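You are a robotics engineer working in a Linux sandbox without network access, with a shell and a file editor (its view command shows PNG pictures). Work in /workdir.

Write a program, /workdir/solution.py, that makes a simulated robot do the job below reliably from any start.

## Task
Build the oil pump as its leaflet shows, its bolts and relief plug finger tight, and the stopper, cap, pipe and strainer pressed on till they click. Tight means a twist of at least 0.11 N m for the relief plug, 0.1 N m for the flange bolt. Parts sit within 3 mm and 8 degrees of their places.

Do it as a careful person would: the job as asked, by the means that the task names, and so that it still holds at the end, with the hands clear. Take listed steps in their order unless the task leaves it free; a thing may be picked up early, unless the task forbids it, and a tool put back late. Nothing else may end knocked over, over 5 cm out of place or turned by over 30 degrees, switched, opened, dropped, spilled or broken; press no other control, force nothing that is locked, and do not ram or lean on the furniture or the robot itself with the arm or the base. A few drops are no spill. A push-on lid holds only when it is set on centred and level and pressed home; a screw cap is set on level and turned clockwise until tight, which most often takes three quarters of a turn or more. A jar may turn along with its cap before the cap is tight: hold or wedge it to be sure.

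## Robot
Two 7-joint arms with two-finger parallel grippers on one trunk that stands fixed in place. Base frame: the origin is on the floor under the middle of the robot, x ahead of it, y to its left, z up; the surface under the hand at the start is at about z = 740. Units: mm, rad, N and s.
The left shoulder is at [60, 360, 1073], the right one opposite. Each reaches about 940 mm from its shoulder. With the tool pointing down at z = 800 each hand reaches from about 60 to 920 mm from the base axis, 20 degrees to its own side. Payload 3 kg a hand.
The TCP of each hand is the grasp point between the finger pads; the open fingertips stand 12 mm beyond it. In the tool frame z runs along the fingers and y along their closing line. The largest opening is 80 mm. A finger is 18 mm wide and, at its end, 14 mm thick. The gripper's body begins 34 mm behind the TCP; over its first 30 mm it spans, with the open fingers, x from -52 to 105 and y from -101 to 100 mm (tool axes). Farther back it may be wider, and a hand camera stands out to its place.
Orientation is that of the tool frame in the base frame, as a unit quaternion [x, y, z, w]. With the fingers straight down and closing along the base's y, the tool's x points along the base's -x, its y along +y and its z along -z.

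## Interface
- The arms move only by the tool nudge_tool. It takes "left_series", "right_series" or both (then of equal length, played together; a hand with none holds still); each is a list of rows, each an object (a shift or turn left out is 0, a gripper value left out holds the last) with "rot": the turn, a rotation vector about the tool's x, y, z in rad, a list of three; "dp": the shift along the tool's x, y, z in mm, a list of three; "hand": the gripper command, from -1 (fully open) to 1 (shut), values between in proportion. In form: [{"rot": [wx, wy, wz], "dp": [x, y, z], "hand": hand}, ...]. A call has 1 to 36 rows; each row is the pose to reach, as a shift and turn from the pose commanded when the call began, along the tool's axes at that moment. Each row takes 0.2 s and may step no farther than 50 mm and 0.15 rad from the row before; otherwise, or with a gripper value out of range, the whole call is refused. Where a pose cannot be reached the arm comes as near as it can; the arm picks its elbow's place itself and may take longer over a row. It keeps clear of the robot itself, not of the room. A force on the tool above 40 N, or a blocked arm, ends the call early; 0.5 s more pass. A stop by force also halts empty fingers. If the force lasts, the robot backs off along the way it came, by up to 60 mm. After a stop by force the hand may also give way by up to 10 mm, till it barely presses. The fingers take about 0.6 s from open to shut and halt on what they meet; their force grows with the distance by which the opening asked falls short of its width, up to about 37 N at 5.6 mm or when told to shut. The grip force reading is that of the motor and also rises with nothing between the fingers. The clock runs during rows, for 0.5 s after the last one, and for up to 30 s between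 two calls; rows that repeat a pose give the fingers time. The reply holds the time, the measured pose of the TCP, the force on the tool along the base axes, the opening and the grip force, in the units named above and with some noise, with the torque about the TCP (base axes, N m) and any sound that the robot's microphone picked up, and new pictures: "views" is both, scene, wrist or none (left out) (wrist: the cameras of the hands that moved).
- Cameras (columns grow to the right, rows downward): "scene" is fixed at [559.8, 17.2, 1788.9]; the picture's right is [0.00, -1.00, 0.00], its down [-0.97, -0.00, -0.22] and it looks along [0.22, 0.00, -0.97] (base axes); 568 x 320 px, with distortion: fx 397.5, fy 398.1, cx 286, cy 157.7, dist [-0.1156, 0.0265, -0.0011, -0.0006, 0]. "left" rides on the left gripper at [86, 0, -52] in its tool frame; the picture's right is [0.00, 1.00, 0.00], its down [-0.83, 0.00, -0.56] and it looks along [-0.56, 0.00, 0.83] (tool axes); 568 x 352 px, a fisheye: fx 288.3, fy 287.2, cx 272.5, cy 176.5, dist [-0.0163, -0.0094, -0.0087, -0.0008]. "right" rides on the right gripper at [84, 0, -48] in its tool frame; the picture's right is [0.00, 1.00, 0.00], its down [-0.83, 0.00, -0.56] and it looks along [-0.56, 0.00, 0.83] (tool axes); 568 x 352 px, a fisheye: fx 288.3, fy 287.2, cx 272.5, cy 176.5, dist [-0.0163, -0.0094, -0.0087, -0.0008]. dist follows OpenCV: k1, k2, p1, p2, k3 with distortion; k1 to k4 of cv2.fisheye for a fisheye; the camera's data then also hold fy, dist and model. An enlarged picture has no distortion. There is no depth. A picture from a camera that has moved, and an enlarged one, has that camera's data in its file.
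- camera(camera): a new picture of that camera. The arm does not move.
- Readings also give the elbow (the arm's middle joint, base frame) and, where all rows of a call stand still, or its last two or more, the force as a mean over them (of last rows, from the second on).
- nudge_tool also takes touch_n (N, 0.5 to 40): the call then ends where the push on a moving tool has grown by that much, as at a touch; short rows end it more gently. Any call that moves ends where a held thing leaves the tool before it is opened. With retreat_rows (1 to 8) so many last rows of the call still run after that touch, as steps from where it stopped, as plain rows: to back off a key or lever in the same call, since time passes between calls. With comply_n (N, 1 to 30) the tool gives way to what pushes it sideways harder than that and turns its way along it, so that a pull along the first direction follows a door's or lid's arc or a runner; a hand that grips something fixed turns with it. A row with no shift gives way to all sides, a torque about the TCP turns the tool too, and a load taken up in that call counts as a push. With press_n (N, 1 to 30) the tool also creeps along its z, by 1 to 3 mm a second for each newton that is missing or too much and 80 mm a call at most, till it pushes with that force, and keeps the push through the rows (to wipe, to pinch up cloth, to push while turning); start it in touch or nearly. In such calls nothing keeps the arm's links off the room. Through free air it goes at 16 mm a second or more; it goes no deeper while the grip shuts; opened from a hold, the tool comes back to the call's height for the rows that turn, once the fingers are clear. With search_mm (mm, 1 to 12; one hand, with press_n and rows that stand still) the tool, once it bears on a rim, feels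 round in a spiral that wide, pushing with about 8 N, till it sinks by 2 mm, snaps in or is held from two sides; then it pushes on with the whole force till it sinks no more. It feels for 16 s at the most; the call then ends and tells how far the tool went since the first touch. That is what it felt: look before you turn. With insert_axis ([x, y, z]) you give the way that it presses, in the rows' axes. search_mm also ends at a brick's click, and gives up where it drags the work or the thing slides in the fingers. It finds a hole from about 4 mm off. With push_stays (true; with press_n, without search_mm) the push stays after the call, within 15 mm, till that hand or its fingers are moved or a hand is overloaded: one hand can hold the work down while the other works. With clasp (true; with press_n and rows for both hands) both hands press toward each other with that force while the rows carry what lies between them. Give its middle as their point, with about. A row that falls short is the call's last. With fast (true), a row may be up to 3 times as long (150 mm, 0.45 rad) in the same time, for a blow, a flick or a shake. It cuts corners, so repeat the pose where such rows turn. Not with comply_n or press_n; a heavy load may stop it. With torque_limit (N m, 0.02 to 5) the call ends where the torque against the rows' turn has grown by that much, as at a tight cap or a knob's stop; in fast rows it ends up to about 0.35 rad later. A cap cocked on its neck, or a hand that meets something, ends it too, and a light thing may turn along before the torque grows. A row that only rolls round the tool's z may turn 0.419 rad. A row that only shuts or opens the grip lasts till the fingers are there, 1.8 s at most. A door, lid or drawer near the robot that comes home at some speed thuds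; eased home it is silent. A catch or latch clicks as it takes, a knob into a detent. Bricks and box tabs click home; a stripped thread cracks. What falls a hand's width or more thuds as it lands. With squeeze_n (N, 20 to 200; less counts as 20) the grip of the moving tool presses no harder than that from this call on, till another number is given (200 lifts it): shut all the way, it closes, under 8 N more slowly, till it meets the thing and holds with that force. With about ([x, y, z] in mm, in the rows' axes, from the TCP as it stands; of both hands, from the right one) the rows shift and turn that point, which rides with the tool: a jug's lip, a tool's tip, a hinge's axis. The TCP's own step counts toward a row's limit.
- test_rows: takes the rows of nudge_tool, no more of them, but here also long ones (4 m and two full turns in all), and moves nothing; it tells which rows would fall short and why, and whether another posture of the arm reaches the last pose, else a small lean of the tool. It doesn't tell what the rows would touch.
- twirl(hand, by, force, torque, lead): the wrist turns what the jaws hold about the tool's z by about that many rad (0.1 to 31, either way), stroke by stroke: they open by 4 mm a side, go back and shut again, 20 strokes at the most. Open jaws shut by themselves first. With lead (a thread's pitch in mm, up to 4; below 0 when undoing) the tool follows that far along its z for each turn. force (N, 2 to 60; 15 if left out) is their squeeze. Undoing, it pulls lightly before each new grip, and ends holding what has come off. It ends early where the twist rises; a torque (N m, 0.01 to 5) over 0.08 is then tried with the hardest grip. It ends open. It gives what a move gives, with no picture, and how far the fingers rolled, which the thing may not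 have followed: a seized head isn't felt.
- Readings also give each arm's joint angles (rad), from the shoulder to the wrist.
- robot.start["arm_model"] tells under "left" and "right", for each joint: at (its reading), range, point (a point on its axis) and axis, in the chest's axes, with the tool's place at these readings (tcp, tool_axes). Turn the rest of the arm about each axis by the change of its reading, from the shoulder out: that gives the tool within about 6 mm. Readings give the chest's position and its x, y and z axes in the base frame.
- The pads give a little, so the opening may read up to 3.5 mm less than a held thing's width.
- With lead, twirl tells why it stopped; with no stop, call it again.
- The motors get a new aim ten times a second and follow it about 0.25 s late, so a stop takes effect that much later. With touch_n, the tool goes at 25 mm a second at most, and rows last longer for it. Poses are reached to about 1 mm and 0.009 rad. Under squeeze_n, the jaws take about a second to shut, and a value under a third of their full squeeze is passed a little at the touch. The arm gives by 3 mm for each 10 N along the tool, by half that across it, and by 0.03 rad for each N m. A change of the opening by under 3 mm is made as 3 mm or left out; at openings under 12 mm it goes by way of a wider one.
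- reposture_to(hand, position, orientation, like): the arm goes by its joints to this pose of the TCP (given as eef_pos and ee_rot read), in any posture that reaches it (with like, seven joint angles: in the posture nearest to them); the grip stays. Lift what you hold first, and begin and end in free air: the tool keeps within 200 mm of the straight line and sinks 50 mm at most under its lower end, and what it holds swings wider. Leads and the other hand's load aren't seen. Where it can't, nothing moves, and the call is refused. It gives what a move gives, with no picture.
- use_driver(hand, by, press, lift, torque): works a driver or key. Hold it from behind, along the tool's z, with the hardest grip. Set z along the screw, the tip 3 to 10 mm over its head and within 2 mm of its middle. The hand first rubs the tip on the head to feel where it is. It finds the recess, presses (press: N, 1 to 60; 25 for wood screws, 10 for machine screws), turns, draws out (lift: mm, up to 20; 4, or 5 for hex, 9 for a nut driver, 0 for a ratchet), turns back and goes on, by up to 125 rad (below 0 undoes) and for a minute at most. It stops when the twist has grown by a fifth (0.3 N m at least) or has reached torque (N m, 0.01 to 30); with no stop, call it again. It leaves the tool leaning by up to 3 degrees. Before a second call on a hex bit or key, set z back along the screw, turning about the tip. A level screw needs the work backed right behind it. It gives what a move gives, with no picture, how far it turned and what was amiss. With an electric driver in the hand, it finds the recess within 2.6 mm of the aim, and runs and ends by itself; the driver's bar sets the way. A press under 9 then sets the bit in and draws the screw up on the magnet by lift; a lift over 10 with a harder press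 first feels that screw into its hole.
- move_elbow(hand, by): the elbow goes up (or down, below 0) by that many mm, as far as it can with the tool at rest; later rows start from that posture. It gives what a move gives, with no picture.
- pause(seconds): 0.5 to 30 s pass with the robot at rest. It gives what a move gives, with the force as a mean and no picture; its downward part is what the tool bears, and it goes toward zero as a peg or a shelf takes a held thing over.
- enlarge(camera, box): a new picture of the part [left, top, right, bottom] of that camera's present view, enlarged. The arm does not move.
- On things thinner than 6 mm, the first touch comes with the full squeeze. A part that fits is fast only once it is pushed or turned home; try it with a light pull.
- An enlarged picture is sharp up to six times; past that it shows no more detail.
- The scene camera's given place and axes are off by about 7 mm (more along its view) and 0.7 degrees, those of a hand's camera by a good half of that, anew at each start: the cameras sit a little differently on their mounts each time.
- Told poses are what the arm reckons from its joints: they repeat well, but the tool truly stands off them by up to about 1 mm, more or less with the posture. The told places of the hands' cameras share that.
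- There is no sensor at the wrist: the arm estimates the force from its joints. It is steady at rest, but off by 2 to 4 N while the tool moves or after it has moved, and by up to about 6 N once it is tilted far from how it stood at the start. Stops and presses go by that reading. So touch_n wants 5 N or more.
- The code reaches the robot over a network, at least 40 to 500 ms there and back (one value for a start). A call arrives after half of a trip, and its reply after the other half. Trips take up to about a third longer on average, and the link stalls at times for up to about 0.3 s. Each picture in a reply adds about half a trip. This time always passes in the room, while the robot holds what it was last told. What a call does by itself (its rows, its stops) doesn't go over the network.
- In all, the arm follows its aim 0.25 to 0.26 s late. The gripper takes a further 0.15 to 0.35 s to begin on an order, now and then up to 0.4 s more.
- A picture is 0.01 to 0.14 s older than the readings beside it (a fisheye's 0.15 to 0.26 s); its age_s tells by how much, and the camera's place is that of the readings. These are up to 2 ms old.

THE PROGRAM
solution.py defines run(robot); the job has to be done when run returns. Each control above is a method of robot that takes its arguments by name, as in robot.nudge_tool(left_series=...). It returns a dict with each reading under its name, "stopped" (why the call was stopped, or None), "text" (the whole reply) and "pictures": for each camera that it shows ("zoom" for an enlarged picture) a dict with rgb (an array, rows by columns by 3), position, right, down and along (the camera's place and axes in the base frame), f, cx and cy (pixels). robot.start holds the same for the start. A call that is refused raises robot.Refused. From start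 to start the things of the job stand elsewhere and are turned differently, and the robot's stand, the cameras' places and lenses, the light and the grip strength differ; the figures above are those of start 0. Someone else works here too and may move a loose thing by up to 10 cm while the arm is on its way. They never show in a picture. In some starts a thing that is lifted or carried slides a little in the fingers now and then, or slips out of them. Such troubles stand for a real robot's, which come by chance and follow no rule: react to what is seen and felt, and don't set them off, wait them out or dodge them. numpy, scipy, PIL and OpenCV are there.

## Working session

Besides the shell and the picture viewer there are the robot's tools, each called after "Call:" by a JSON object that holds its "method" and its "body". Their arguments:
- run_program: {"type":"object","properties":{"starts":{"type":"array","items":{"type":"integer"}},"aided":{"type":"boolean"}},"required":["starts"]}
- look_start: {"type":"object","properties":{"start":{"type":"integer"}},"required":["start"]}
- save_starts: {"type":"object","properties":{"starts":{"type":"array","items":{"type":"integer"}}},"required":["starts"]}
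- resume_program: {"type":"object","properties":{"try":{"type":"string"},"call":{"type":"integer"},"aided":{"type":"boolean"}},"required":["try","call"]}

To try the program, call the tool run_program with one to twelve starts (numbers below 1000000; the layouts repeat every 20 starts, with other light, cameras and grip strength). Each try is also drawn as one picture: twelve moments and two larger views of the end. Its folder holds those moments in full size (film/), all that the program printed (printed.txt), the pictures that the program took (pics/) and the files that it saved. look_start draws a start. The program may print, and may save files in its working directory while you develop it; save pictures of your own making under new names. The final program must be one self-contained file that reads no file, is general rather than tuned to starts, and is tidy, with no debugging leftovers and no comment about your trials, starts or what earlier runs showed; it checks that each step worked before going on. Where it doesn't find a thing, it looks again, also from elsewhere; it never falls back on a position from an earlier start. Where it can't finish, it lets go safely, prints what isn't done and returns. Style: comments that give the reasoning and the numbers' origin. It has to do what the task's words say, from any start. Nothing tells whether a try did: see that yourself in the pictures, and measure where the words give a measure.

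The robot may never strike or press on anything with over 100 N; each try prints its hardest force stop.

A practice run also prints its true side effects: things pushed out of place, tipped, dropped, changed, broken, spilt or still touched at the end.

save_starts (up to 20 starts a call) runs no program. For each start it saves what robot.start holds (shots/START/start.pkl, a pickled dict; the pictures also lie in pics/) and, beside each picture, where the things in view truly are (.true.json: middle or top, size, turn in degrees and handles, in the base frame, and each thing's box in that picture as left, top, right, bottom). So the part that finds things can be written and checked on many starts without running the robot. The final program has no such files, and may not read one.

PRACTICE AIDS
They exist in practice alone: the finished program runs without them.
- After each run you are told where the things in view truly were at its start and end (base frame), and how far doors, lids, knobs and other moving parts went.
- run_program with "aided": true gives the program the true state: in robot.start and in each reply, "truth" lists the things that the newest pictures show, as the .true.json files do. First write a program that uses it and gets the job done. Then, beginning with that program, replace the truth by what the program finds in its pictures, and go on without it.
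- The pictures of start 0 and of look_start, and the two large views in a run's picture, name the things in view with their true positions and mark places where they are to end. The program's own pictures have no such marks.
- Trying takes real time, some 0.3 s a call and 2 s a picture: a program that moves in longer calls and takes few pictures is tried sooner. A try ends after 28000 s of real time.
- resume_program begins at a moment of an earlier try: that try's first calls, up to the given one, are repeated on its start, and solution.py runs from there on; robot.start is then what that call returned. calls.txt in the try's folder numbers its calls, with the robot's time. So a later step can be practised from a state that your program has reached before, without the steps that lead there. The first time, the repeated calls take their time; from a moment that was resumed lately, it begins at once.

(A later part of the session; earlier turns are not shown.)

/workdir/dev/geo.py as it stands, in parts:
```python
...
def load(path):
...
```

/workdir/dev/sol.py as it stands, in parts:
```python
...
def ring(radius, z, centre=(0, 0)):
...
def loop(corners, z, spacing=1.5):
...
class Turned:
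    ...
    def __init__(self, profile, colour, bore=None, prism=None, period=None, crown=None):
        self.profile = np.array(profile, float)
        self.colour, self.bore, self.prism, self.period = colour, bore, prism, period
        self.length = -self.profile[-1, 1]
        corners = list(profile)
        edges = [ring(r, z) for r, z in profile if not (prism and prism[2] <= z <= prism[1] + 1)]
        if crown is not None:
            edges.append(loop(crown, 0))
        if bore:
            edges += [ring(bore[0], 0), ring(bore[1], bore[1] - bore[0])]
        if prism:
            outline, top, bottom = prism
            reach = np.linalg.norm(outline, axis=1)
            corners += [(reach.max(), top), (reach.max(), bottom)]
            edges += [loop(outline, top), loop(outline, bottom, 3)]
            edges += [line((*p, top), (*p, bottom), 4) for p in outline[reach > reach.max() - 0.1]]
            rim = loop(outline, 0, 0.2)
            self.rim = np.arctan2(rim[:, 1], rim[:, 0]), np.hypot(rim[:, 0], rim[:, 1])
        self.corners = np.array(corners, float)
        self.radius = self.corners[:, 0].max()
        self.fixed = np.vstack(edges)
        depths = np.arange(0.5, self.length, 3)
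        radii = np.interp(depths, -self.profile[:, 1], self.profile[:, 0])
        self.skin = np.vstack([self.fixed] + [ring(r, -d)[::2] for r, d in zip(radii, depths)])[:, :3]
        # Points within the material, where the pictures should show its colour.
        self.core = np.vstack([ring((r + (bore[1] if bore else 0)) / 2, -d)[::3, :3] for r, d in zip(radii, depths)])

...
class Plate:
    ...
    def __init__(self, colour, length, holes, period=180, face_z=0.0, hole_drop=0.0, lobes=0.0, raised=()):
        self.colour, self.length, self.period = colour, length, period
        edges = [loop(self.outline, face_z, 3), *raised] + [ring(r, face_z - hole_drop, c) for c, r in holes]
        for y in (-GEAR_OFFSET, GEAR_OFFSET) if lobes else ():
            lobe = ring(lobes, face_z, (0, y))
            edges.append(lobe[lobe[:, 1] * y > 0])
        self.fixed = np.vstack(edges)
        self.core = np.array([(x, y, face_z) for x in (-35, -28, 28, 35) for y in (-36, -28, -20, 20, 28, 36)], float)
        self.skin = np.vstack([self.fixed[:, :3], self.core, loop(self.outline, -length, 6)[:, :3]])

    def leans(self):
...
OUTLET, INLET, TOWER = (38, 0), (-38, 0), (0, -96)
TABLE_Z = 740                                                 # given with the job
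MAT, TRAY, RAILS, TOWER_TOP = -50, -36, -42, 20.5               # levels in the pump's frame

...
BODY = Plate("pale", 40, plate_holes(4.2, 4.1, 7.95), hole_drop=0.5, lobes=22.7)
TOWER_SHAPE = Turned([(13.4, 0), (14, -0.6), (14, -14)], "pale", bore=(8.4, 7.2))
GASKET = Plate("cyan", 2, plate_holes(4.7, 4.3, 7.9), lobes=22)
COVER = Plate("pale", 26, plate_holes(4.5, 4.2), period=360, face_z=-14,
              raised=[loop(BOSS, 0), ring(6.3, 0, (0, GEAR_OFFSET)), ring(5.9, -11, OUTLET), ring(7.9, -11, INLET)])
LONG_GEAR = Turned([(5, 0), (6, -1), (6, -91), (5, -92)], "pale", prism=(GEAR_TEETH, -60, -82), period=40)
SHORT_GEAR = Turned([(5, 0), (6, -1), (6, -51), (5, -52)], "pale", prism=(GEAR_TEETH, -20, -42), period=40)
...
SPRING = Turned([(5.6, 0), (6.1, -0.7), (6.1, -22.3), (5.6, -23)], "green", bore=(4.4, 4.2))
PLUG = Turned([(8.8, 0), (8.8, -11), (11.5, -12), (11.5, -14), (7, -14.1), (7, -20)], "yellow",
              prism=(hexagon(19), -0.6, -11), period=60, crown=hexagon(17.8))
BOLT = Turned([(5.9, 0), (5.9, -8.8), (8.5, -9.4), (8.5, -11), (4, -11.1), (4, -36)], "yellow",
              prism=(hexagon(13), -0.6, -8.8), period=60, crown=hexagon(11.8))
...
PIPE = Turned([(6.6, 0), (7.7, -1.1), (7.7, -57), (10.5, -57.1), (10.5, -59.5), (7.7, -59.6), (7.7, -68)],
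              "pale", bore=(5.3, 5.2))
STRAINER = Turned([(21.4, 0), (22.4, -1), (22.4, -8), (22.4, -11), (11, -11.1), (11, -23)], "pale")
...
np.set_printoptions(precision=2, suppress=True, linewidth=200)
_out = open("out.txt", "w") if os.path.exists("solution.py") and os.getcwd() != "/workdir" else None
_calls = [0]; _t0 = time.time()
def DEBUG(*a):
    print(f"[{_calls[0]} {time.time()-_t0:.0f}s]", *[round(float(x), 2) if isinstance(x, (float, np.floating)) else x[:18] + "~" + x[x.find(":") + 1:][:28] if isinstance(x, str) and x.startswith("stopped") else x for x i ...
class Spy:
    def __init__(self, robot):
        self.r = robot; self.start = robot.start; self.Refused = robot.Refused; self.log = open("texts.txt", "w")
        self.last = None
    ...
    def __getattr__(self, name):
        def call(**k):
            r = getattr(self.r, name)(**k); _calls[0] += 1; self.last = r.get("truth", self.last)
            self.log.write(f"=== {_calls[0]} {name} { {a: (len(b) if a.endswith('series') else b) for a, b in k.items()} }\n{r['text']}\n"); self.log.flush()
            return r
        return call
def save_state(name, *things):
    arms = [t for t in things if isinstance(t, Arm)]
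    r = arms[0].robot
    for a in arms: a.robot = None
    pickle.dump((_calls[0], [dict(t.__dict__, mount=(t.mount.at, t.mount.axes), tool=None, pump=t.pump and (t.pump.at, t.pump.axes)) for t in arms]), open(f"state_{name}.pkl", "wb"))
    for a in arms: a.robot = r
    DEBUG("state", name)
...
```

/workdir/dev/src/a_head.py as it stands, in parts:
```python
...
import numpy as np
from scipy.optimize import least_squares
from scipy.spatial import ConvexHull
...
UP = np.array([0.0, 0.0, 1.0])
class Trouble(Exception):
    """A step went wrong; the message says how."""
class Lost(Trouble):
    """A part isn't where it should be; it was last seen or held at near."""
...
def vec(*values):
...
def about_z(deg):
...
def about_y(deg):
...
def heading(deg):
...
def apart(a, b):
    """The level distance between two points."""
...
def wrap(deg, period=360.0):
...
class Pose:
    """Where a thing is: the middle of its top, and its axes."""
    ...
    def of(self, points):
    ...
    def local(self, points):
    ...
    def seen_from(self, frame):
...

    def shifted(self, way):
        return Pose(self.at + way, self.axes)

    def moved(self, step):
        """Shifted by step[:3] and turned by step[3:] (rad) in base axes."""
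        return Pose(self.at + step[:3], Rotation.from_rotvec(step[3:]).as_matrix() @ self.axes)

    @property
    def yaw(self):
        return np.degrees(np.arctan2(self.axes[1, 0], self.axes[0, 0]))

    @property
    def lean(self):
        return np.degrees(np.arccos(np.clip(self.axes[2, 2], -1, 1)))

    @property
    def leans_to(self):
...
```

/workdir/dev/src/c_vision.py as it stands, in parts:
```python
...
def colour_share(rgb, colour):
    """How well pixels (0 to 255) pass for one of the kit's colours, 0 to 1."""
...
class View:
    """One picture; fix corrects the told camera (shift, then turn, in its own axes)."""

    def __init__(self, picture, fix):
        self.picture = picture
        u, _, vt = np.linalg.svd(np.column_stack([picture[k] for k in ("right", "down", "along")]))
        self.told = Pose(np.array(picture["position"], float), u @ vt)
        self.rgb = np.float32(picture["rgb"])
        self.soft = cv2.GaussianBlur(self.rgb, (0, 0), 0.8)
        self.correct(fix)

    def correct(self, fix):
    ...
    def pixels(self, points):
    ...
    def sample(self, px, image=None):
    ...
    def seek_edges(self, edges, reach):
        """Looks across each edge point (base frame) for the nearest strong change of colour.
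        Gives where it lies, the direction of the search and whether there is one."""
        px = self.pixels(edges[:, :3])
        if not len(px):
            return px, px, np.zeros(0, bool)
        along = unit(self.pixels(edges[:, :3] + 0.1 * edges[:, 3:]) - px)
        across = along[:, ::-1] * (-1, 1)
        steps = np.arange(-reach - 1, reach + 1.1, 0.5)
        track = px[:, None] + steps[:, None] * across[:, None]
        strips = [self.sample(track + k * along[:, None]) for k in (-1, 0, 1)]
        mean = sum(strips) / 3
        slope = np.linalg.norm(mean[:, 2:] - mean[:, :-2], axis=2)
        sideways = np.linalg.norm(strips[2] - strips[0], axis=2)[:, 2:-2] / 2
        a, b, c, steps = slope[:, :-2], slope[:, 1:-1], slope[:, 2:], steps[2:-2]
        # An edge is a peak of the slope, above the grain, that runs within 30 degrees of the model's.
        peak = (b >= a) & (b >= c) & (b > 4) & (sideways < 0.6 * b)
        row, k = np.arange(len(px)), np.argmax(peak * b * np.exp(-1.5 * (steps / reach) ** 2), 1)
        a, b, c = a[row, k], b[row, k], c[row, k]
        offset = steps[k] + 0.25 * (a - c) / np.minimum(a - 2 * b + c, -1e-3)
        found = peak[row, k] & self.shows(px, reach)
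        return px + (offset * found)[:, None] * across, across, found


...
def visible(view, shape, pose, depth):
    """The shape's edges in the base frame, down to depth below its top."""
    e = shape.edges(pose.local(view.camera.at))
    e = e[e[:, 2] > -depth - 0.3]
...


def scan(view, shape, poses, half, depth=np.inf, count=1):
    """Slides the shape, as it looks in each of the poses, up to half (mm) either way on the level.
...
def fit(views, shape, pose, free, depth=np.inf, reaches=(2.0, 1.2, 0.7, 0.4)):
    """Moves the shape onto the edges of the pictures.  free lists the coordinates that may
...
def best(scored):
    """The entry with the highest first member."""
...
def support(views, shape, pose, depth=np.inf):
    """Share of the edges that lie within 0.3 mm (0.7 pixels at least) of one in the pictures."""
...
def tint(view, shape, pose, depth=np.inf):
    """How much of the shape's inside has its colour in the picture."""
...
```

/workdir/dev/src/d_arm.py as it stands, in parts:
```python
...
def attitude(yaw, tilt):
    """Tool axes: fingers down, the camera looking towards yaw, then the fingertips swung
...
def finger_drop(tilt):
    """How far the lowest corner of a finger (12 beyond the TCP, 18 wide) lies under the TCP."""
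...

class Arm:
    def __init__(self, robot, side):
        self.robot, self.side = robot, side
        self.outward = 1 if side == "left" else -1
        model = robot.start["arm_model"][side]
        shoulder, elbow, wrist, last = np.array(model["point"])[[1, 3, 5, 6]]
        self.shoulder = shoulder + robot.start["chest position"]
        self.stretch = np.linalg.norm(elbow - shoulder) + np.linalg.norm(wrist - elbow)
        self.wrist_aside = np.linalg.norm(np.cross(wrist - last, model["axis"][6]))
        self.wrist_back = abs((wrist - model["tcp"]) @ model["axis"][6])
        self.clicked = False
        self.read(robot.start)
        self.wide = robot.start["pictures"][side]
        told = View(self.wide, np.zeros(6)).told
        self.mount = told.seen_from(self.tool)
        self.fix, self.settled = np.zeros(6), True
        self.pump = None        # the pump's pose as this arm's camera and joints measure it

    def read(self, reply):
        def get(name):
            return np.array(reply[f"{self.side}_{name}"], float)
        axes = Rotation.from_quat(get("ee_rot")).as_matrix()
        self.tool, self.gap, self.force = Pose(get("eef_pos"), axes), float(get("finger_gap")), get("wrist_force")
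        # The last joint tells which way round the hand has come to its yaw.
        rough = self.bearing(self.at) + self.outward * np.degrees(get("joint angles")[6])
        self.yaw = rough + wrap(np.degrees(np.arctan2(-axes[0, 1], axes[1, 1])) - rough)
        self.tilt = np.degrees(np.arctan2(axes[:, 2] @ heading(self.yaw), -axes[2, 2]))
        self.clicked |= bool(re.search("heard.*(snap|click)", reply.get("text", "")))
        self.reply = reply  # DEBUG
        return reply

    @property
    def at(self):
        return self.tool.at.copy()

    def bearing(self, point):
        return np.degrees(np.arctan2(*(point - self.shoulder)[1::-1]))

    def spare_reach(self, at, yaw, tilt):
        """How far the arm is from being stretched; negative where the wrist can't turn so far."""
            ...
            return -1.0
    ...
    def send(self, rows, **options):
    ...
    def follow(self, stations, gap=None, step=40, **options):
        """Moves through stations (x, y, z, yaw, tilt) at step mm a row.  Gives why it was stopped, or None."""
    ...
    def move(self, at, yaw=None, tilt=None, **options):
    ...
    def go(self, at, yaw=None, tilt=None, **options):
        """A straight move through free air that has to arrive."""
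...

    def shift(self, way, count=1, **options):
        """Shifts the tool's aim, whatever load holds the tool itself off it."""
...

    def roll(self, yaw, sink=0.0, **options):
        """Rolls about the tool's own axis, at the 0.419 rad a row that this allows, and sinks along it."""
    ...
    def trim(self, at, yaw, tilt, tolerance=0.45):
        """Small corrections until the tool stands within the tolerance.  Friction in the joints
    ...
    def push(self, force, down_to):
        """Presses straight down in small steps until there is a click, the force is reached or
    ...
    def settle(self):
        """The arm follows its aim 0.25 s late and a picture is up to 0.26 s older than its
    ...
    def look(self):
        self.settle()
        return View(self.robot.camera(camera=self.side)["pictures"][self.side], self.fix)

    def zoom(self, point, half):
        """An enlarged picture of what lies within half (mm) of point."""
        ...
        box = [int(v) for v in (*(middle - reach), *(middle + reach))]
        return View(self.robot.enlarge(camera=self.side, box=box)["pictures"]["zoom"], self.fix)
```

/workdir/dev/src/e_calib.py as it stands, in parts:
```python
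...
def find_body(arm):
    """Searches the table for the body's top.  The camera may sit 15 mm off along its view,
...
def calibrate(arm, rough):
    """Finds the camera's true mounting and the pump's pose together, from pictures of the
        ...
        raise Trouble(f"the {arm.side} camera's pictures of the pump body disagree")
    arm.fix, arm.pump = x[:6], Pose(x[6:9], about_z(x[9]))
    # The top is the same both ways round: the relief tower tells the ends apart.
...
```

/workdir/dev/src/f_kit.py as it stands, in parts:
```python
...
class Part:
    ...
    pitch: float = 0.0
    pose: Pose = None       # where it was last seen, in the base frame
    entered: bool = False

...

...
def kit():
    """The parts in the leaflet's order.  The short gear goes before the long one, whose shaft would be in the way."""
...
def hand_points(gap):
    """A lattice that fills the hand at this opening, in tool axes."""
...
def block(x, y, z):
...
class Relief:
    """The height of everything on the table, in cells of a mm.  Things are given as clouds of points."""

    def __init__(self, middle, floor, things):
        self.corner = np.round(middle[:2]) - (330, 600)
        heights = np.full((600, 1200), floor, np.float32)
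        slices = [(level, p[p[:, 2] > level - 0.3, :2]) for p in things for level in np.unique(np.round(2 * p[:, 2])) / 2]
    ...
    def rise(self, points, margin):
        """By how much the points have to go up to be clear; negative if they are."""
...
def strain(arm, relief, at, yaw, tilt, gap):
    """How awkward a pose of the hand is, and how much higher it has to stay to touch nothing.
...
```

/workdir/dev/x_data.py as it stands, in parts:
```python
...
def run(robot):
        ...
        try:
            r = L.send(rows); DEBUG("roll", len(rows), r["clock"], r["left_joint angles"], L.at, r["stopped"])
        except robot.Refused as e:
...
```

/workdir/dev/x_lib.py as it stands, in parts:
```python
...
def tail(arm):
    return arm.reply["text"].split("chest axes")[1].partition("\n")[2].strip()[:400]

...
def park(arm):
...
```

```bash
cd /workdir; python3 - <<'E'
p='/workdir/dev/src/d_arm.py'; s=open(p).read()
a=s.index('class Arm:'); b=s.index('    @property\n    def at(')
s=s[:a]+'''class Arm:
    """One arm with its camera.  It reckons in the base frame at first, and after its calibration in
    the pump's frame as its own joints and camera measure it, which takes out their steady errors."""

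    def __init__(self, robot, side):
        self.robot, self.side = robot, side
        self.outward = 1 if side == "left" else -1
        model = robot.start["arm_model"][side]
        shoulder, elbow, wrist, last = np.array(model["point"])[[1, 3, 5, 6]]
        self.shoulder = shoulder + robot.start["chest position"]
        self.stretch = np.linalg.norm(elbow - shoulder) + np.linalg.norm(wrist - elbow)
        self.wrist_aside = np.linalg.norm(np.cross(wrist - last, model["axis"][6]))
        self.wrist_back = abs((wrist - model["tcp"]) @ model["axis"][6])
        self.frame, self.fix = Pose(np.zeros(3)), np.zeros(6)
        self.clicked, self.settled = False, True
        self.read(robot.start)
        self.wide = robot.start["pictures"][side]
        self.mount = View(self.wide, self.fix, self.frame).told.seen_from(self.tool)

    def rebase(self, frame):
        self.frame, self.shoulder = frame, frame.local(self.frame.of(self.shoulder))
        self.read(self.reply)

    def read(self, reply):
        def get(name):
            return np.array(reply[f"{self.side}_{name}"], float)
        self.tool = Pose(get("eef_pos"), Rotation.from_quat(get("ee_rot")).as_matrix()).seen_from(self.frame)
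        self.gap, self.force, axes = float(get("finger_gap")), get("wrist_force") @ self.frame.axes, self.tool.axes
        # The last joint tells which way round the hand has come to its yaw.
        rough = self.bearing(self.at) + self.outward * np.degrees(get("joint angles")[6])
        self.yaw = rough + wrap(np.degrees(np.arctan2(-axes[0, 1], axes[1, 1])) - rough)
        self.tilt = np.degrees(np.arctan2(axes[:, 2] @ heading(self.yaw), -axes[2, 2]))
        self.clicked |= bool(re.search("heard.*(snap|click)", reply.get("text", "")))
        self.reply = reply
        return reply

'''+s[b:]
s=s.replace('["pictures"][self.side], self.fix)','["pictures"][self.side], self.fix, self.frame)').replace('["pictures"]["zoom"], self.fix)','["pictures"]["zoom"], self.fix, self.frame)')
s=s.replace('''    def shift(self, way''','''    def park(self):
        """Goes up, then aside to where neither the other arm nor its camera's view is hindered."""
        rest = self.frame.local(vec(620, 300 * self.outward, 960))
        if apart(self.at, rest) > 10:
            self.go(vec(*self.at[:2], max(self.at[2], rest[2] - 30)))
            self.go(rest, -self.frame.yaw, 0, gap=80)

    def shift(self, way''')
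open(p,'w').write(s)
p='/workdir/dev/src/c_vision.py'; s=open(p).read()
s=s.replace('''    """One picture; fix corrects the told camera (shift, then turn, in its own axes)."""

    def __init__(self, picture, fix):''','''    """One picture, placed in a frame; fix corrects the told camera (shift, then turn, in its own axes)."""

    def __init__(self, picture, fix, frame):''').replace('Pose(np.array(picture["position"], float), u @ vt)','Pose(np.array(picture["position"], float), u @ vt).seen_from(frame)')
s=s.replace("edge point (base frame)","edge point").replace("The shape's edges in the base frame, down to","The edges that the shape shows in this pose, down to")
open(p,'w').write(s)
p='/workdir/dev/src/e_calib.py'; s=open(p).read()
a=s.index('    arm.fix, arm.pump =')
s=s[:a]+'''    arm.fix = x[:6]
    # The top is the same both ways round: the relief tower tells the ends apart.
    view = arm.look()
    ends = [Pose(x[6:9], about_z(wrap(x[9] + turn))) for turn in (0, 180)]
    arm.rebase(max(ends, key=lambda end: support([view], TOWER_SHAPE, Pose(end.of((*TOWER, TOWER_TOP))))))
    DEBUG("calib", arm.side, arm.fix[:3], np.degrees(arm.fix[3:]), arm.frame.at, arm.frame.yaw, len(sightings), np.median(abs(result.fun)))


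'''
open(p,'w').write(s)
p='/workdir/dev/src/b_shapes.py'; s=open(p).read()
s=s.replace('''        self.skin = np.vstack([self.fixed] + [ring(r, -d)[::2] for r, d in zip(radii, depths)])[:, :3]
''','''        flank = [ring(r, -d)[::2, :3] for r, d in zip(radii, depths)]
        self.skin = np.vstack([self.fixed[:, :3], *flank, (0, 0, -self.length)])
''')
s=s.replace('''        self.skin = np.vstack([self.fixed[:, :3], self.core, loop(self.outline, -length, 6)[:, :3]])
''','''        underside = [loop(share * np.array(self.outline), -length, 8)[:, :3] for share in (1, 0.75, 0.5, 0.25)]
        self.skin = np.vstack([self.fixed[:, :3], *underside])
''')
s=s.replace("MAT, TRAY, RAILS, TOWER_TOP = -50, -36, -42, 20.5               # levels in the pump's frame","MAT, RAILS, BASE, TRAY, TOWER_TOP = -50, -42, -40, -36, 20.5    # levels in the pump's frame")
open(p,'w').write(s.rstrip()+"\n\n\n")
p='/workdir/dev/src/f_kit.py'; s=open(p).read()
s=s.replace("# where it was last seen, in the base frame","# where it was last seen")
s=s.replace('''    def __init__(self, middle, floor, things):
        self.corner = np.round(middle[:2]) - (330, 600)
''','''    corner = vec(-330, -600)

    def __init__(self, floor, things):
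''').replace('''clouds of points."""

    corner''','''clouds of points."""
    corner''')
open(p,'w').write(s)
E
cat > dev/src/g_bench.py <<'E'
# ------------------------------------------------------------------ finding things

def resting(shape, middle, floor, lean, towards, spin):
    """The pose of a shape that rests on a level floor with its middle over a point."""
    pose = Pose(np.zeros(3), about_z(towards) @ about_y(lean) @ about_z(spin))
    return pose.shifted(vec(*(middle[:2] - pose.of((0, 0, -shape.length / 2))[:2]), floor - pose.of(shape.skin)[:, 2].min()))


def spins(shape):
    """Turns about its axis that show a shape to within 2.5 mm."""
    return np.arange(0, shape.period, min(shape.period / 4, np.degrees(2.5 / shape.radius))) if shape.period else [0]


def likeness(views, part, pose, free, **options):
    """Fits the part to the views and rates the result by both its edges and its colour."""
    share, pose = fit(views, part.shape, pose, free, part.depth(pose), **options)
    colour = np.mean([tint(view, part.shape, pose, part.depth(pose)) for view in views])
    return share * min(1, colour / 0.4), pose


class Bench:
    """What stands where, and how the hands get round it."""

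    def __init__(self, robot):
        self.arms = Arm(robot, "left"), Arm(robot, "right")
        self.parts = kit()
        self.fixtures = [BODY.skin, TOWER_SHAPE.skin + (*TOWER, TOWER_TOP), block((-7, 7), (-90, -55), -8),
                         block((-65, 65), (-121, 78), BASE)]
        # The leaflet leans back behind the mat; a ramp at its steepest keeps the hands off it.
        self.fixtures += [block((x, 300), (-600, 600), 3 * (x - 150)) for x in range(140, 240, 8)]

    def relief(self, floor=MAT, without=None):
        return Relief(floor, self.fixtures + [p.pose.of(p.shape.skin) for p in self.parts if p.pose and p is not without])

    def travel(self, arm, at, yaw, tilt, gap=None, load=None, via=()):
        """Takes the hand to at, over whatever is in the way.  A load (points in tool axes) goes as low
        as it safely can, so that it wouldn't fall far, and stops 8 mm over what lies beneath at."""
        for other in self.arms:
            if other is not arm:
                other.park()
        empty = load is None
        body = np.vstack([hand_points(int(max(arm.gap, gap or 0)) + 2)] + ([] if empty else [load]))
        corners = np.array([arm.at[:2], *via, at[:2]])
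        run = np.r_[0, np.cumsum(np.linalg.norm(np.diff(corners, axis=0), axis=1))]
        count = int(max(run[-1] / 24, np.hypot(yaw - arm.yaw, tilt - arm.tilt) / 8)) + 2
        way = np.linspace((0, 0, 0, arm.yaw, arm.tilt), (0, 0, 0, yaw, tilt), count)
        way[:, :2] = np.column_stack([np.interp(np.linspace(0, run[-1], count), run, c) for c in corners.T])
        relief = self.relief(floor=MAT + 22)        # a part that has been moved unseen is no higher than this
        need = np.array([relief.rise(Pose(p[:3], attitude(*p[3:])).of(body), 10) + (14 if empty else 8) for p in way])
        last = at[2] if empty else need[-1]
        need = maximum_filter1d(need, 3)
        need[0] = max(need[0], arm.at[2])
        if empty:
            need = np.maximum(need, np.linspace(arm.at[2], last, count))
        way[:, 2] = np.minimum(np.maximum.accumulate(need), np.maximum.accumulate(need[::-1])[::-1])
        goal = np.r_[at[:2], last, yaw, tilt]
        # The first and last stations are given twice, or the arm would cut those corners.
        stopped = arm.follow([way[0], *way, way[-1], goal], gap, step=40 if empty else 30)
        if not empty and arm.gap < 2:
            return
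        if stopped or np.linalg.norm(arm.at - goal[:3]) > 6:
            raise Trouble(f"the {arm.side} hand didn't get to {np.round(goal[:3])}: {stopped or 'out of reach'}")

    def overlook(self, arm, spot, yaw):
        """Pictures of a square of 300 mm round spot: the whole view, then nine enlarged tiles, each with its middle."""
        middles = [vec(*spot[:2], -25) + about_z(yaw) @ (dx, dy, 0) for dx in (-95, 0, 95) for dy in (-100, 0, 100)]
        self.travel(arm, middles[4] - 55 * heading(yaw) + 175 * UP, yaw, 0, gap=80)
        return [(arm.look(), middles[4])] + [(arm.zoom(middle, 78), middle) for middle in middles]

    def sightings(self, part, tiles, poses, count):
        """The best places for the part in the tiles that no other part has, as (likeness, pose, eye).
        poses gives the poses to try at a tile's middle."""
        shape, found = part.shape, []
        for view, middle in tiles[:1] if shape.radius > 30 else tiles[1:]:
            tried = poses(middle)
            places = scan(view, shape, tried, 150 if shape.radius > 30 else 52, part.depth(tried[0]), 2 + count // 4)
            found += [(score, pose, view) for score, pose in places if not self.taken(part, pose)]
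        rated = []
        for _, pose, view in sorted(found, key=lambda f: -f[0])[:count]:
            free = (0, 1, 3, 4, 5) if pose.lean > 10 else (0, 1, 5) if shape.period else (0, 1)
            rated.append((*likeness([view], part, pose, free), view.camera.at))
        return rated

    def taken(self, part, pose):
        """Whether another part is known to stand at this place."""
        middle = part.middle(pose)
        return any(apart(middle, p.middle(p.pose)) < min(p.shape.radius, 45) + 3 and abs(pose.at[2] - p.pose.at[2]) < 45
                   and not (p.entered and middle[2] > p.pose.at[2] - 12) for p in self.parts if p.pose and p is not part)

    def survey(self):
        """Calibrates both hands on the pump body and finds the parts on either side of it."""
        left, right = self.arms
        right.park()
        calibrate(left, find_body(left))
        left.park()
        calibrate(right, left.frame)
        right.park()
        sides = [self.overlook(arm, vec(-20, 275 * np.sign(arm.shoulder[1])), 0) for arm in self.arms[::-1]]
        found = []
        for part in {p.shape: p for p in self.parts}.values():
            def standing(middle):
                return [Pose(vec(*middle[:2], part.floor + part.height), about_z(spin)) for spin in spins(part.shape)]
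            alike = sum(p.shape is part.shape for p in self.parts)
            found += [(*seen, part.shape) for tiles in sides for seen in self.sightings(part, tiles, standing, alike + 5)]
        # The clearest sightings choose first: each gear looks fairly like the other one, too.
        for share, pose, _, shape in sorted(found, key=lambda f: -f[0]):
            part = next((p for p in self.parts if p.shape is shape and not p.pose), None)
            if part and share > 0.3 and not self.taken(part, pose):
                part.pose = pose
                DEBUG("found", part.name, share, pose.at, pose.yaw)
        holes = np.array([p.pose.at for p in self.parts if p.pose and p.floor == TRAY])
        if len(holes):      # the tray has a rim of 33 mm round its holes
            self.fixtures.append(block(*zip(holes.min(0)[:2] - 33, holes.max(0)[:2] + 33), TRAY))

    def close_views(self, target, half, count):
        """Enlarged pictures of a point from as many clear directions, at least 70 degrees apart, by one hand."""
        relief, options = self.relief(), []
        for arm, yaw, tilt in product(self.arms, range(-210, 211, 15), (0, 15)):
            tool = Pose(target + UP * (20 + half) - 15 * heading(yaw), attitude(yaw, tilt))
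            if arm.spare_reach(tool.at, yaw, tilt) > 20:
                lift = max(0, relief.rise(tool.of(hand_points(80)), 10) + 14)
                sight = np.linspace(target, tool.of(arm.mount.at) + UP * lift, 40)[3:]
                cost = 0.3 * (lift + tilt) + 0.05 * abs(yaw - arm.bearing(target)) + 3 * max(0, relief.rise(sight, 3))
                options.append((cost + 0.05 * apart(arm.at, target), arm, tool.at + UP * lift, yaw, tilt))
        views = []
        for _ in range(count):
            if not options:
                raise Trouble(f"no hand reaches {np.round(target)}")
            _, arm, at, yaw, tilt = min(options, key=lambda option: option[0])
            self.travel(arm, at, yaw, tilt, gap=80)
            views.append(arm.zoom(target, half))
            options = [o for o in options if o[1] is arm and abs(wrap(o[3] - yaw)) > 70]
        return views

    def examine(self, part, rough, eye):
        """Takes a close look from two sides at what was glimpsed from eye.  Gives its likeness and its pose."""
        shape, middle = part.shape, part.middle(rough)
        views = self.close_views(middle, max(shape.radius, shape.length / 2) + 20, 2)
        ends = [rough]
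        if rough.lean > 60:     # which end is which is hard to tell from afar
            ends.append(Pose(2 * middle - rough.at, about_z(180) @ rough.axes))
        sight = (eye - middle) / (eye - middle)[2]
        turns = vec(0, 0.5) * shape.period if rough.lean > 10 and shape.period else [0]
        guesses = [Pose(end.at + dz * sight, end.axes @ about_z(turn))
                   for end in ends for dz in range(-12, 13, 3) for turn in turns]
        share, pose = best(likeness(views, part, g, range(6), reaches=(3, 2, 1.2, 0.7, 0.4)) for g in guesses)
        if pose.lean < 3:
            share, pose = likeness(views, part, Pose(pose.at, about_z(pose.yaw)), (0, 1, 2, 5))
        return share, pose

    def find(self, part, near):
        """Looks for a part that isn't where it was: round near first, then all over the bench, from two sides."""
        shape = part.shape
        grid = sorted((vec(-20, y, 0) for y in (-330, -110, 110, 330)), key=lambda spot: apart(spot, near))
        towards_pump = np.degrees(np.arctan2(-near[1], max(-near[0], 0)))
        looks = [(near, towards_pump), (near, 0.0)] + [(spot, yaw) for spot in grid for yaw in (0, -80 * np.sign(spot[1]))]
        on_pump = 14 if any(p.shape is COVER and p.entered for p in self.parts) else 0
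        for spot, yaw in looks:
            arm = min(self.arms, key=lambda a: apart(a.shoulder, spot))
            spot = spot - heading(arm.bearing(spot)) * max(0, apart(arm.shoulder, spot) - 770)
            tiles, seen = self.overlook(arm, spot, yaw), []
            for leans in ([0], shape.leans(), [30, 60] * bool(shape.leans())):
                def poses(middle):
                    floors = [MAT + 6] + [on_pump] * bool(apart(middle, UP) < 110)
                    turns = [(towards, (shape.period or 0) * 0.75) for towards in range(0, 360, 12)]
                    return [resting(shape, middle, floor, lean, *turn) for floor in floors for lean in leans
                            for turn in (turns if lean else [(0, spin) for spin in spins(shape)])]
                seen += self.sightings(part, tiles, poses, 8) if leans else []
            for glimpse, rough, eye in sorted(seen, key=lambda s: -s[0])[:3]:
                if glimpse > 0.22:
                    share, pose = self.examine(part, rough, eye)
                    DEBUG("  examined", glimpse, rough.at, rough.lean, share, pose.at, pose.lean, pose.leans_to, TRUTH(self.arms[0], part, pose))
                    if share > 0.45 and not self.taken(part, pose):
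                        part.pose = pose
                        return
        raise Trouble(f"the {part.name} is nowhere to be seen")


E
cat > dev/src/h_job.py <<'E'
# ------------------------------------------------------------------ planning a grip

@dataclass
class Grip:
    arm: Arm
    at: np.ndarray
    yaw: float
    tilt: float
    width: float
    pinch: np.ndarray       # the point of the part that comes midway between the pads
    depth: float            # how far the fingertips reach under it
    seats: bool             # whether the part can be set in from this grip

    def held(self, pose):
        return pose.seen_from(Pose(self.at, attitude(self.yaw, self.tilt)))


def pinches(part):
    """Ways to pinch the part as it is: (point, depth, width, yaws, whether it can be set in from there)."""
    pose, shape = part.pose, part.shape
    if shape is GASKET:
        # Its lobes leave no room beside the shafts: take it across its waist, from cusp (13.3) to edge (51.4).
        return [(pose.of((x, 0, 0)), part.bite, part.width, pose.yaw + np.arange(-270, 271, 180), pose.lean < 3)
                for x in (-32.35, 32.35)]
    if pose.lean < 10 or shape is COVER:
        facets = {COVER: 180, PLUG: 60, BOLT: 60}.get(shape, 10)
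        return [(pose.at, part.bite, part.width, pose.yaw + np.arange(-360, 361, facets), pose.lean < 10)]
    # A slanting finger spans 15 mm along the part: it has to miss flanges and teeth, and be near a long part's middle.
    down = {PLUG: -3, BOLT: -3, SHORT_GEAR: 4, LONG_GEAR: 30, PIPE: 25, STRAINER: 3}.get(shape, 0)
    yaws = pose.leans_to + np.arange(-360, 361, 180)
    ways = [(pose.of((0, 0, -down)), 7, part.width, yaws, True),
            (pose.of((0, 0, 1 - shape.length)), 7, 2 * shape.profile[-2, 0], yaws, False)]
    if pose.lean > 70 and shape.length < 70:        # by its ends, when it lies along a wall
        ways.append((part.middle(pose), 7, shape.length, yaws + 90, False))
    return ways


def grips(arm, part, relief):
    """The best grips of one hand for each tilt, with their costs."""
    tilts = (0, 4, 8, 12, 15, 18, 22) if part.pose.lean < 10 else (-50, -45, -35, -25, -12, 0, 12)
    found = []
    for (point, depth, width, yaws, seats), tilt, aside in product(pinches(part), tilts, (0, -6, 6)):
        options = []
        for yaw in yaws:
            at = point + aside * heading(yaw) + UP * (finger_drop(tilt) - depth)
            cost, shy = strain(arm, relief, at, yaw, tilt, int(width) + 8)
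            if np.isfinite(cost) and depth - shy > min(2.5, part.shape.length / 2):
                grip = Grip(arm, at + UP * shy, yaw, tilt, width, point, depth - shy, seats)
                options.append((cost + 4 * shy + 5 * abs(aside), grip))
        found += sorted(options, key=lambda option: option[0])[:3 if aside == 0 else 1]
    return found


def seatings(part, grip, relief, phase):
    """The ways to hold the part upright at its seat from this grip, as (cost, top, yaw, tilt).
    phase is the yaw that the part needs there."""
    held, period = grip.held(part.pose), part.shape.period
    tilt = np.degrees(np.arctan2(-held.axes[0, 2], -held.axes[2, 2]))
    if not grip.seats or not -25 < tilt < 46:
        return
    keyed = part.joint != "thread" and period
    yaws = np.arange(-360, 361, period if keyed else 10) + keyed_turn(held, tilt, phase) * bool(keyed)
    top = vec(*part.seat[:2], part.rest)
    for yaw in yaws:
        cost, shy = strain(grip.arm, relief, top - attitude(yaw, tilt) @ held.at, yaw, tilt, int(grip.width) + 6)
        if part.rest + shy <= part.sure:
            yield cost + 2 * shy + 0.03 * abs(yaw - grip.yaw), top + UP * shy, yaw, tilt


def keyed_turn(held, tilt, phase):
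    return phase - Pose(held.at, attitude(0, tilt) @ held.axes).yaw


def layings(part, grip, relief):
    """The ways to lay the part on the free mat before the pump, as (cost, top, yaw, tilt).  A lying part is
    turned with its top towards the robot, where the hand has room to slant down to it."""
    held, pose = grip.held(part.pose), part.pose
    for spot, turns in product([vec(-125, y, 0) for y in (-40, 10, 60, 110)], (-360, 0, 360)):
        turn = turns + (wrap(grip.arm.bearing(spot) - 150 * grip.arm.outward - pose.leans_to) if pose.lean > 10 else 0)
        laid = resting(part.shape, spot, MAT + 0.5, 0, 0, 0)
        laid = Pose(np.zeros(3), about_z(turn) @ pose.axes)
        laid = laid.shifted(vec(*(spot - part.middle(laid))[:2], MAT + 0.5 - laid.of(part.shape.skin)[:, 2].min()))
        if relief.rise(laid.of(part.shape.skin), 10) < 0:
            yaw = grip.yaw + turn
            cost, shy = strain(grip.arm, relief, laid.at - attitude(yaw, grip.tilt) @ held.at, yaw, grip.tilt,
                               int(grip.width) + 8)
            yield cost + 4 * shy + 0.03 * abs(turn), laid.at + UP * shy, yaw, grip.tilt


# ------------------------------------------------------------------ the job

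class Job(Bench):
    def __init__(self, robot):
        super().__init__(robot)
        self.holding = None     # the part in a hand, with its grip and its pose in the tool's axes

    def plan(self, part):
        """The best grip and the way to set the part in from it or, failing that, to lay it down more handily."""
        relief = self.relief(without=part)
        picks = sorted((g for arm in self.arms for g in grips(arm, part, relief)), key=lambda g: g[0])
        # The gears mesh when they are turned from the leaflet's phase by opposite angles.
        phase = -self.parts[0].pose.yaw if part.shape is LONG_GEAR else 0.0
        for seating in (True, False):
            options = [(cost + more, grip, seating, goal) for cost, grip in picks for more, *goal in
                       (seatings(part, grip, relief, phase) if seating else layings(part, grip, relief))]
            cost, *choice = min(options, key=lambda option: option[0], default=[np.inf])
            if np.isfinite(cost):
                DEBUG(part.name, "plan", cost, choice[0].arm.side, choice[0].yaw, choice[0].tilt, choice[0].at - choice[0].pinch, choice[0].depth, choice[0].width, seating, *choice[2])
                return choice
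        raise Trouble(f"the {part.name} lies where no hand can take it")

    def take(self, part, grip):
        """Measures the part from afar and from just above it, then picks it up."""
        arm, shape, planned = grip.arm, part.shape, part.pose
        depth, free = part.depth(planned), (0, 1, 5) if shape.period or planned.lean > 10 else (0, 1)

        def glance(pose):
            lying = planned.lean > 30
            view = arm.zoom(part.middle(pose) if lying else pose.at - 5 * UP, max(shape.radius, lying * shape.length / 2) + 18)
            share, pose = best(fit([view], shape, pose.shifted(d * heading(grip.yaw)), free, depth) for d in (-3, 0, 3))
            DEBUG("  glance", share, pose.at - planned.at)
            if share < 0.3:
                raise Lost(f"the {part.name} has been moved", planned.at)
            return view, pose

        def aim(pose):
            turn = Rotation.from_matrix(pose.axes @ planned.axes.T).as_rotvec(degrees=True)[2]
            return vec(*pose.at[:2], planned.at[2]) + about_z(turn) @ (grip.at - planned.at), grip.yaw + turn

        self.travel(arm, grip.at + 80 * UP, grip.yaw, grip.tilt, gap=min(80, grip.width + 32))
        far, seen = glance(planned)
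        at, yaw = aim(seen)
        arm.go(at + UP * (grip.depth + 6 + (planned.lean > 10) * shape.radius), yaw, grip.tilt, gap=grip.width + 9, step=25)
        near, _ = glance(seen)
        share, both = fit([far, near], shape, seen, (2, *free), depth)
        seen = both if abs(both.at[2] - seen.at[2]) < 1.6 else seen
        at, yaw = aim(seen)
        DEBUG("  both", share, both.at - planned.at, yaw - grip.yaw, TRUTH(arm, part, seen))
        self.lower(arm, at, yaw, grip.tilt)
        if arm.at[2] > at[2] + grip.depth - 1:
            arm.go(at + 50 * UP, step=15)
            raise Lost(f"the fingers met something at the {part.name}", planned.at)
        arm.trim(vec(*at[:2], max(at[2], arm.at[2] - 1)), yaw, grip.tilt, 0.8)
        arm.grip(0, squeeze_n=20 if shape in (GASKET, SPRING) else 200)       # those two would buckle
        held = seen.seen_from(arm.tool)
        held.at[1] -= arm.tool.local(seen.of(planned.local(grip.pinch)))[1]     # the pads centre it
        grip.at, grip.yaw, part.pose, self.holding = arm.at, yaw, None, (part, grip, held)
        DEBUG("  grip", arm.at - at, arm.gap, arm.force)
        arm.move(arm.at + 20 * UP, step=10)
        self.check_grip()

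    def lower(self, arm, at, yaw, tilt):
        """Goes down to at, or until something is touched.  The force reading jumps by several N in free
        air too, so a stop well short is tried again more firmly."""
        for touch in (8, 14):
            stopped = arm.move(at, yaw, tilt, step=4, touch_n=touch)
            DEBUG("  lower", touch, bool(stopped), arm.at - at, arm.force, arm.gap)
            if not stopped or arm.at[2] < at[2] + 1.5 or arm.gap < 2:
                return

    def check_grip(self):
        part, grip, _ = self.holding
        if grip.arm.gap < max(grip.width - 5, 2):       # the pads give by up to 3.5 mm
            self.holding = None
            raise Lost(f"the {part.name} slipped out of the fingers", grip.arm.at)

    def carry(self, top, yaw, tilt):
        """Brings the held part over a place.  It goes round the front of the pump rather than across it."""
        part, grip, held = self.holding
        arm, start = grip.arm, grip.arm.at
        across = start[1] * top[1] < 0 and abs(start[1]) > 100 and abs(top[1]) > 30
        via = [(-95, 80 * np.sign(start[1])), (-95, top[1])] if across else []
        at = top - attitude(yaw, tilt) @ held.at
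        self.travel(arm, at, yaw, tilt, load=held.of(part.shape.skin), via=via)
        self.check_grip()
        arm.trim(vec(*at[:2], arm.at[2]), yaw, tilt)
        self.check_grip()

    def let_go(self):
        part, grip, held = self.holding
        arm = grip.arm
        pose, self.holding = arm.tool.carry(held), None
        arm.grip(grip.width + 7)
        arm.move(arm.at + UP * (pose.of(part.shape.skin)[:, 2].max() - arm.at[2] + finger_drop(arm.tilt) + 14), step=12)
        return pose

    def put_down(self, top, yaw, tilt):
        """Sets the held part down anywhere but in its seat.  Gives where."""
        _, grip, held = self.holding
        self.carry(top, yaw, tilt)
        self.lower(grip.arm, top - attitude(yaw, tilt) @ held.at, yaw, tilt)
        return self.let_go().at

    def put_back(self):
        _, grip, held = self.holding
        return self.put_down(Pose(grip.at, attitude(grip.yaw, grip.tilt)).of(held.at), grip.yaw, grip.tilt)

    def allow_for_slide(self):
        """A part may have slid down between the pads on the way: a picture tells by how much."""
        part, grip, held = self.holding
        shape, pose = part.shape, grip.arm.tool.carry(held)
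        view = grip.arm.zoom(pose.at - UP * min(shape.length, 50) / 2, max(shape.radius, min(shape.length, 50) / 2) + 14)
        share, seen = best(fit([view], shape, pose.shifted(-dz * UP), (2,)) for dz in (0, 2, 4, 6))
        DEBUG("  in hand", share, seen.at[2] - pose.at[2], grip.arm.gap, TRUTH(grip.arm, part, pose))
        if share > 0.35 and seen.at[2] < pose.at[2] - 1.2:
            held.at = grip.arm.tool.local(seen.at)

    def set_in(self, top, yaw, tilt):
        """Lowers the held part into or onto its seat.  Gives whether it has gone far enough to be let go."""
        part, grip, held = self.holding
        arm = grip.arm

        def level():
            return arm.tool.of(held.at)[2]

        for _ in range(2):
            self.carry(top, yaw, tilt)
            at = top - attitude(yaw, tilt) @ held.at - UP * (top[2] == part.rest)
            self.allow_for_slide()
            self.lower(arm, at, yaw, tilt)
            self.check_grip()
            if level() > part.sure and part.shape is not GASKET:
                # It stands on the rim: feel round for the hole.
                arm.send([{}] * 4, press_n=10, search_mm=3, insert_axis=(-UP @ arm.tool.axes).tolist())
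                DEBUG("  searched", level(), (arm.at - at)[:2], arm.force, TAIL(arm))
                self.check_grip()
            if part.joint == "tight" and level() < part.sure:
                arm.push(22, down_to=at[2])
                arm.shift(UP * 0.3 * max(arm.force[2], 0))      # takes the load off: the arm gives 0.3 mm/N
            DEBUG("  set in", level(), (arm.at - at)[:2], arm.force, arm.gap)
            if level() < part.sure + 0.5:
                return True
            arm.move(arm.at + 12 * UP, step=6)
            self.check_grip()
        return False

    def bring(self, part):
        """Takes a loose part and enters it in its seat."""
        grip, seating, (top, yaw, tilt) = self.plan(part)
        self.take(part, grip)
        arm, held = grip.arm, self.holding[2]
        if not seating:
            raise Lost(f"the {part.name} had to be laid down for a better grip", self.put_down(top, yaw, tilt))
        if not self.set_in(top, yaw, tilt):
            raise Lost(f"the {part.name} wouldn't go in and was put back", self.put_back())
        if part.shape is PLUG:      # it only stands in the mouth until its thread has caught
            place = arm.tool.of(held.at)
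            arm.follow([np.r_[place - attitude(y, tilt) @ held.at, y, tilt] for y in yaw - np.arange(8, 49, 8)],
                       torque_limit=0.5)
        self.let_go()
        if not self.inspect(part, arm):
            raise Lost(f"the {part.name} isn't in its seat", vec(*part.seat))

    def inspect(self, part, arm=None):
        """Looks whether the part is in its seat, through that arm's camera as it stands, else from a better place."""
        seat = vec(*part.seat)
        part.pose = None
        if part.hidden:
            part.pose = Pose(seat) if self.shows_in_tower(part) else None
        else:
            half = max(30, part.shape.radius + 12)
            part.pose = ((arm and self.gauge(part, arm.zoom(seat, half)))
                         or self.gauge(part, *self.close_views(seat + UP * (part.rest - seat[2]), half, 1)))
        part.entered = part.pose is not None
        return part.entered

    def gauge(self, part, view):
        """The pose of the part on its seat's axis, if the view shows it there and entered."""
        shape, depth = part.shape, min(part.height, part.seat[2])
        spin = (5,) if shape.period else ()
        tip = (3, 4) if shape is GASKET else ()
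        guesses = [Pose(vec(*part.seat[:2], z), about_z(yaw)) for z in np.arange(part.seat[2], part.sure + 2, 2)
                   for yaw in (np.arange(0, shape.period, 15) if shape.period and shape.radius < 30 else [0])]
        share, pose = best(fit([view], shape, guess, (2, *spin, *tip), depth) for guess in guesses)
        closer, _ = fit([view], shape, pose, (0, 1, *spin), depth, reaches=(0.7, 0.4))
        DEBUG("  gauge", part.name, share, closer, pose.at[2], wrap(pose.yaw, shape.period or 360), pose.lean, TRUTH(self.arms[0], part, pose))
        highest = part.seat[2] + 1.8 if part.joint == "loose" else part.sure + 1
        return pose if max(share, closer) > 0.35 and part.seat[2] - 2 < pose.at[2] < highest and pose.lean < 2 else None

    def shows_in_tower(self, part):
        """Looks straight down the tower's bore for the part's colour."""
        relief, seat = self.relief(), vec(*part.seat)
        options = [(strain(arm, relief, at, yaw, -15, 80)[0], arm, at, yaw)
                   for arm in self.arms for yaw in range(-180, 181, 20)
                   for at in [vec(*TOWER, 160) - attitude(yaw, -15) @ arm.mount.at]]
        _, arm, at, yaw = min(options, key=lambda option: option[0] + 0.1 * apart(option[1].at, seat))
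        self.travel(arm, at, yaw, -15, gap=80)
        view = arm.zoom(seat, 16)
        share = colour_share(view.sample(view.pixels(seat + ring(5, 0)[None, :, :3])), part.shape.colour).mean()
        DEBUG("  in tower", part.name, share, view.sample(view.pixels(seat + ring(5, 0)[None, :, :3])).mean((0, 1)))
        return share > 0.25

    def press_home(self, part):
        """Presses on the part's top with the shut fingertips: in the grip it would slide from about 20 N on."""
        relief, seat = self.relief(without=part), vec(*part.seat)

        def pressing(yaw, tilt, top):       # a tilted fingertip touches with its edge
            return top - attitude(yaw, tilt) @ (8.5 * (tilt > 0), 0, 12)

        options = [(cost + tilt + 50 * shy + 0.03 * abs(yaw - arm.yaw) + 0.03 * apart(arm.at, seat), arm, yaw, tilt)
                   for arm, yaw, tilt in product(self.arms, range(-180, 181, 10), range(0, 22, 3))
                   for cost, shy in [strain(arm, relief, pressing(yaw, tilt, seat + UP), yaw, tilt, 0)]]
        _, arm, yaw, tilt = min(options, key=lambda option: option[0])
        DEBUG("  press", arm.side, yaw, tilt, part.pose.at[2])
        arm.clicked = False
        for force in (32, 45):
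            touch = pressing(yaw, tilt, part.pose.at)
            self.travel(arm, touch + 14 * UP, yaw, tilt, gap=0)
            arm.grip(0)
            arm.trim(touch + 1.5 * UP, yaw, tilt)
            arm.push(force, down_to=pressing(yaw, tilt, seat)[2] - 4)
            DEBUG("  pressed", arm.at - pressing(yaw, tilt, seat), arm.force, arm.clicked)
            arm.shift(32 * UP, 4)
            arm.grip(45)
            if not self.inspect(part, arm):
                raise Lost(f"the {part.name} isn't in its seat", seat)
            if arm.clicked if part.joint == "snap" else part.pose.at[2] < seat[2] + 0.8:
                return
        if part.pose.at[2] > seat[2] + (0.5 if part.joint == "snap" else 2):
            raise Trouble(f"the {part.name} doesn't go home")

    def tighten(self, part):
        """Runs a plug or bolt down in strokes of the wrist.  It is tight when it has come down to its
        seat and its corners prise the fingers apart instead of following them."""
        seat, bite = vec(*part.seat), min(part.bite, 7)
        _, lean, arm = min(((lean + 0.01 * apart(arm.shoulder, seat), lean, arm)
                            for arm, lean in product(self.arms, range(0, 16))
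                            if arm.spare_reach(seat - attitude(arm.bearing(seat), lean)[:, 2] * 12, arm.bearing(seat), lean) > 6),
                           key=lambda option: option[0])
        bearing = arm.bearing(seat)
        along = attitude(bearing, lean)[:, 2]
        bite -= lean / 8
        # The last joint has to stay between -180 and 90 degrees, or the elbow swings.
        latest = bearing + (90 if arm.outward > 0 else 180)

        def gripping(head):
            return head.at - UP * bite / 2 - along * (12 - bite / 2)

        self.travel(arm, gripping(part.pose) + 16 * UP, bearing, lean, gap=part.width + 6)
        DEBUG("  tighten", arm.side, lean)
        prised, start = False, latest - 30
        for stroke in range(18):
            arm.roll(start)
            if not self.inspect(part, arm):
                raise Lost(f"the {part.name} isn't in its seat", seat)
            if prised:
                break
            start = latest - (latest - part.pose.yaw) % 60      # the pads have to meet two flats
            arm.roll(start)
            at = gripping(part.pose)
            arm.shift(at - arm.at, 2)
            if apart(arm.at, at) > 0.6:
                arm.shift(0.7 * (at - arm.at))
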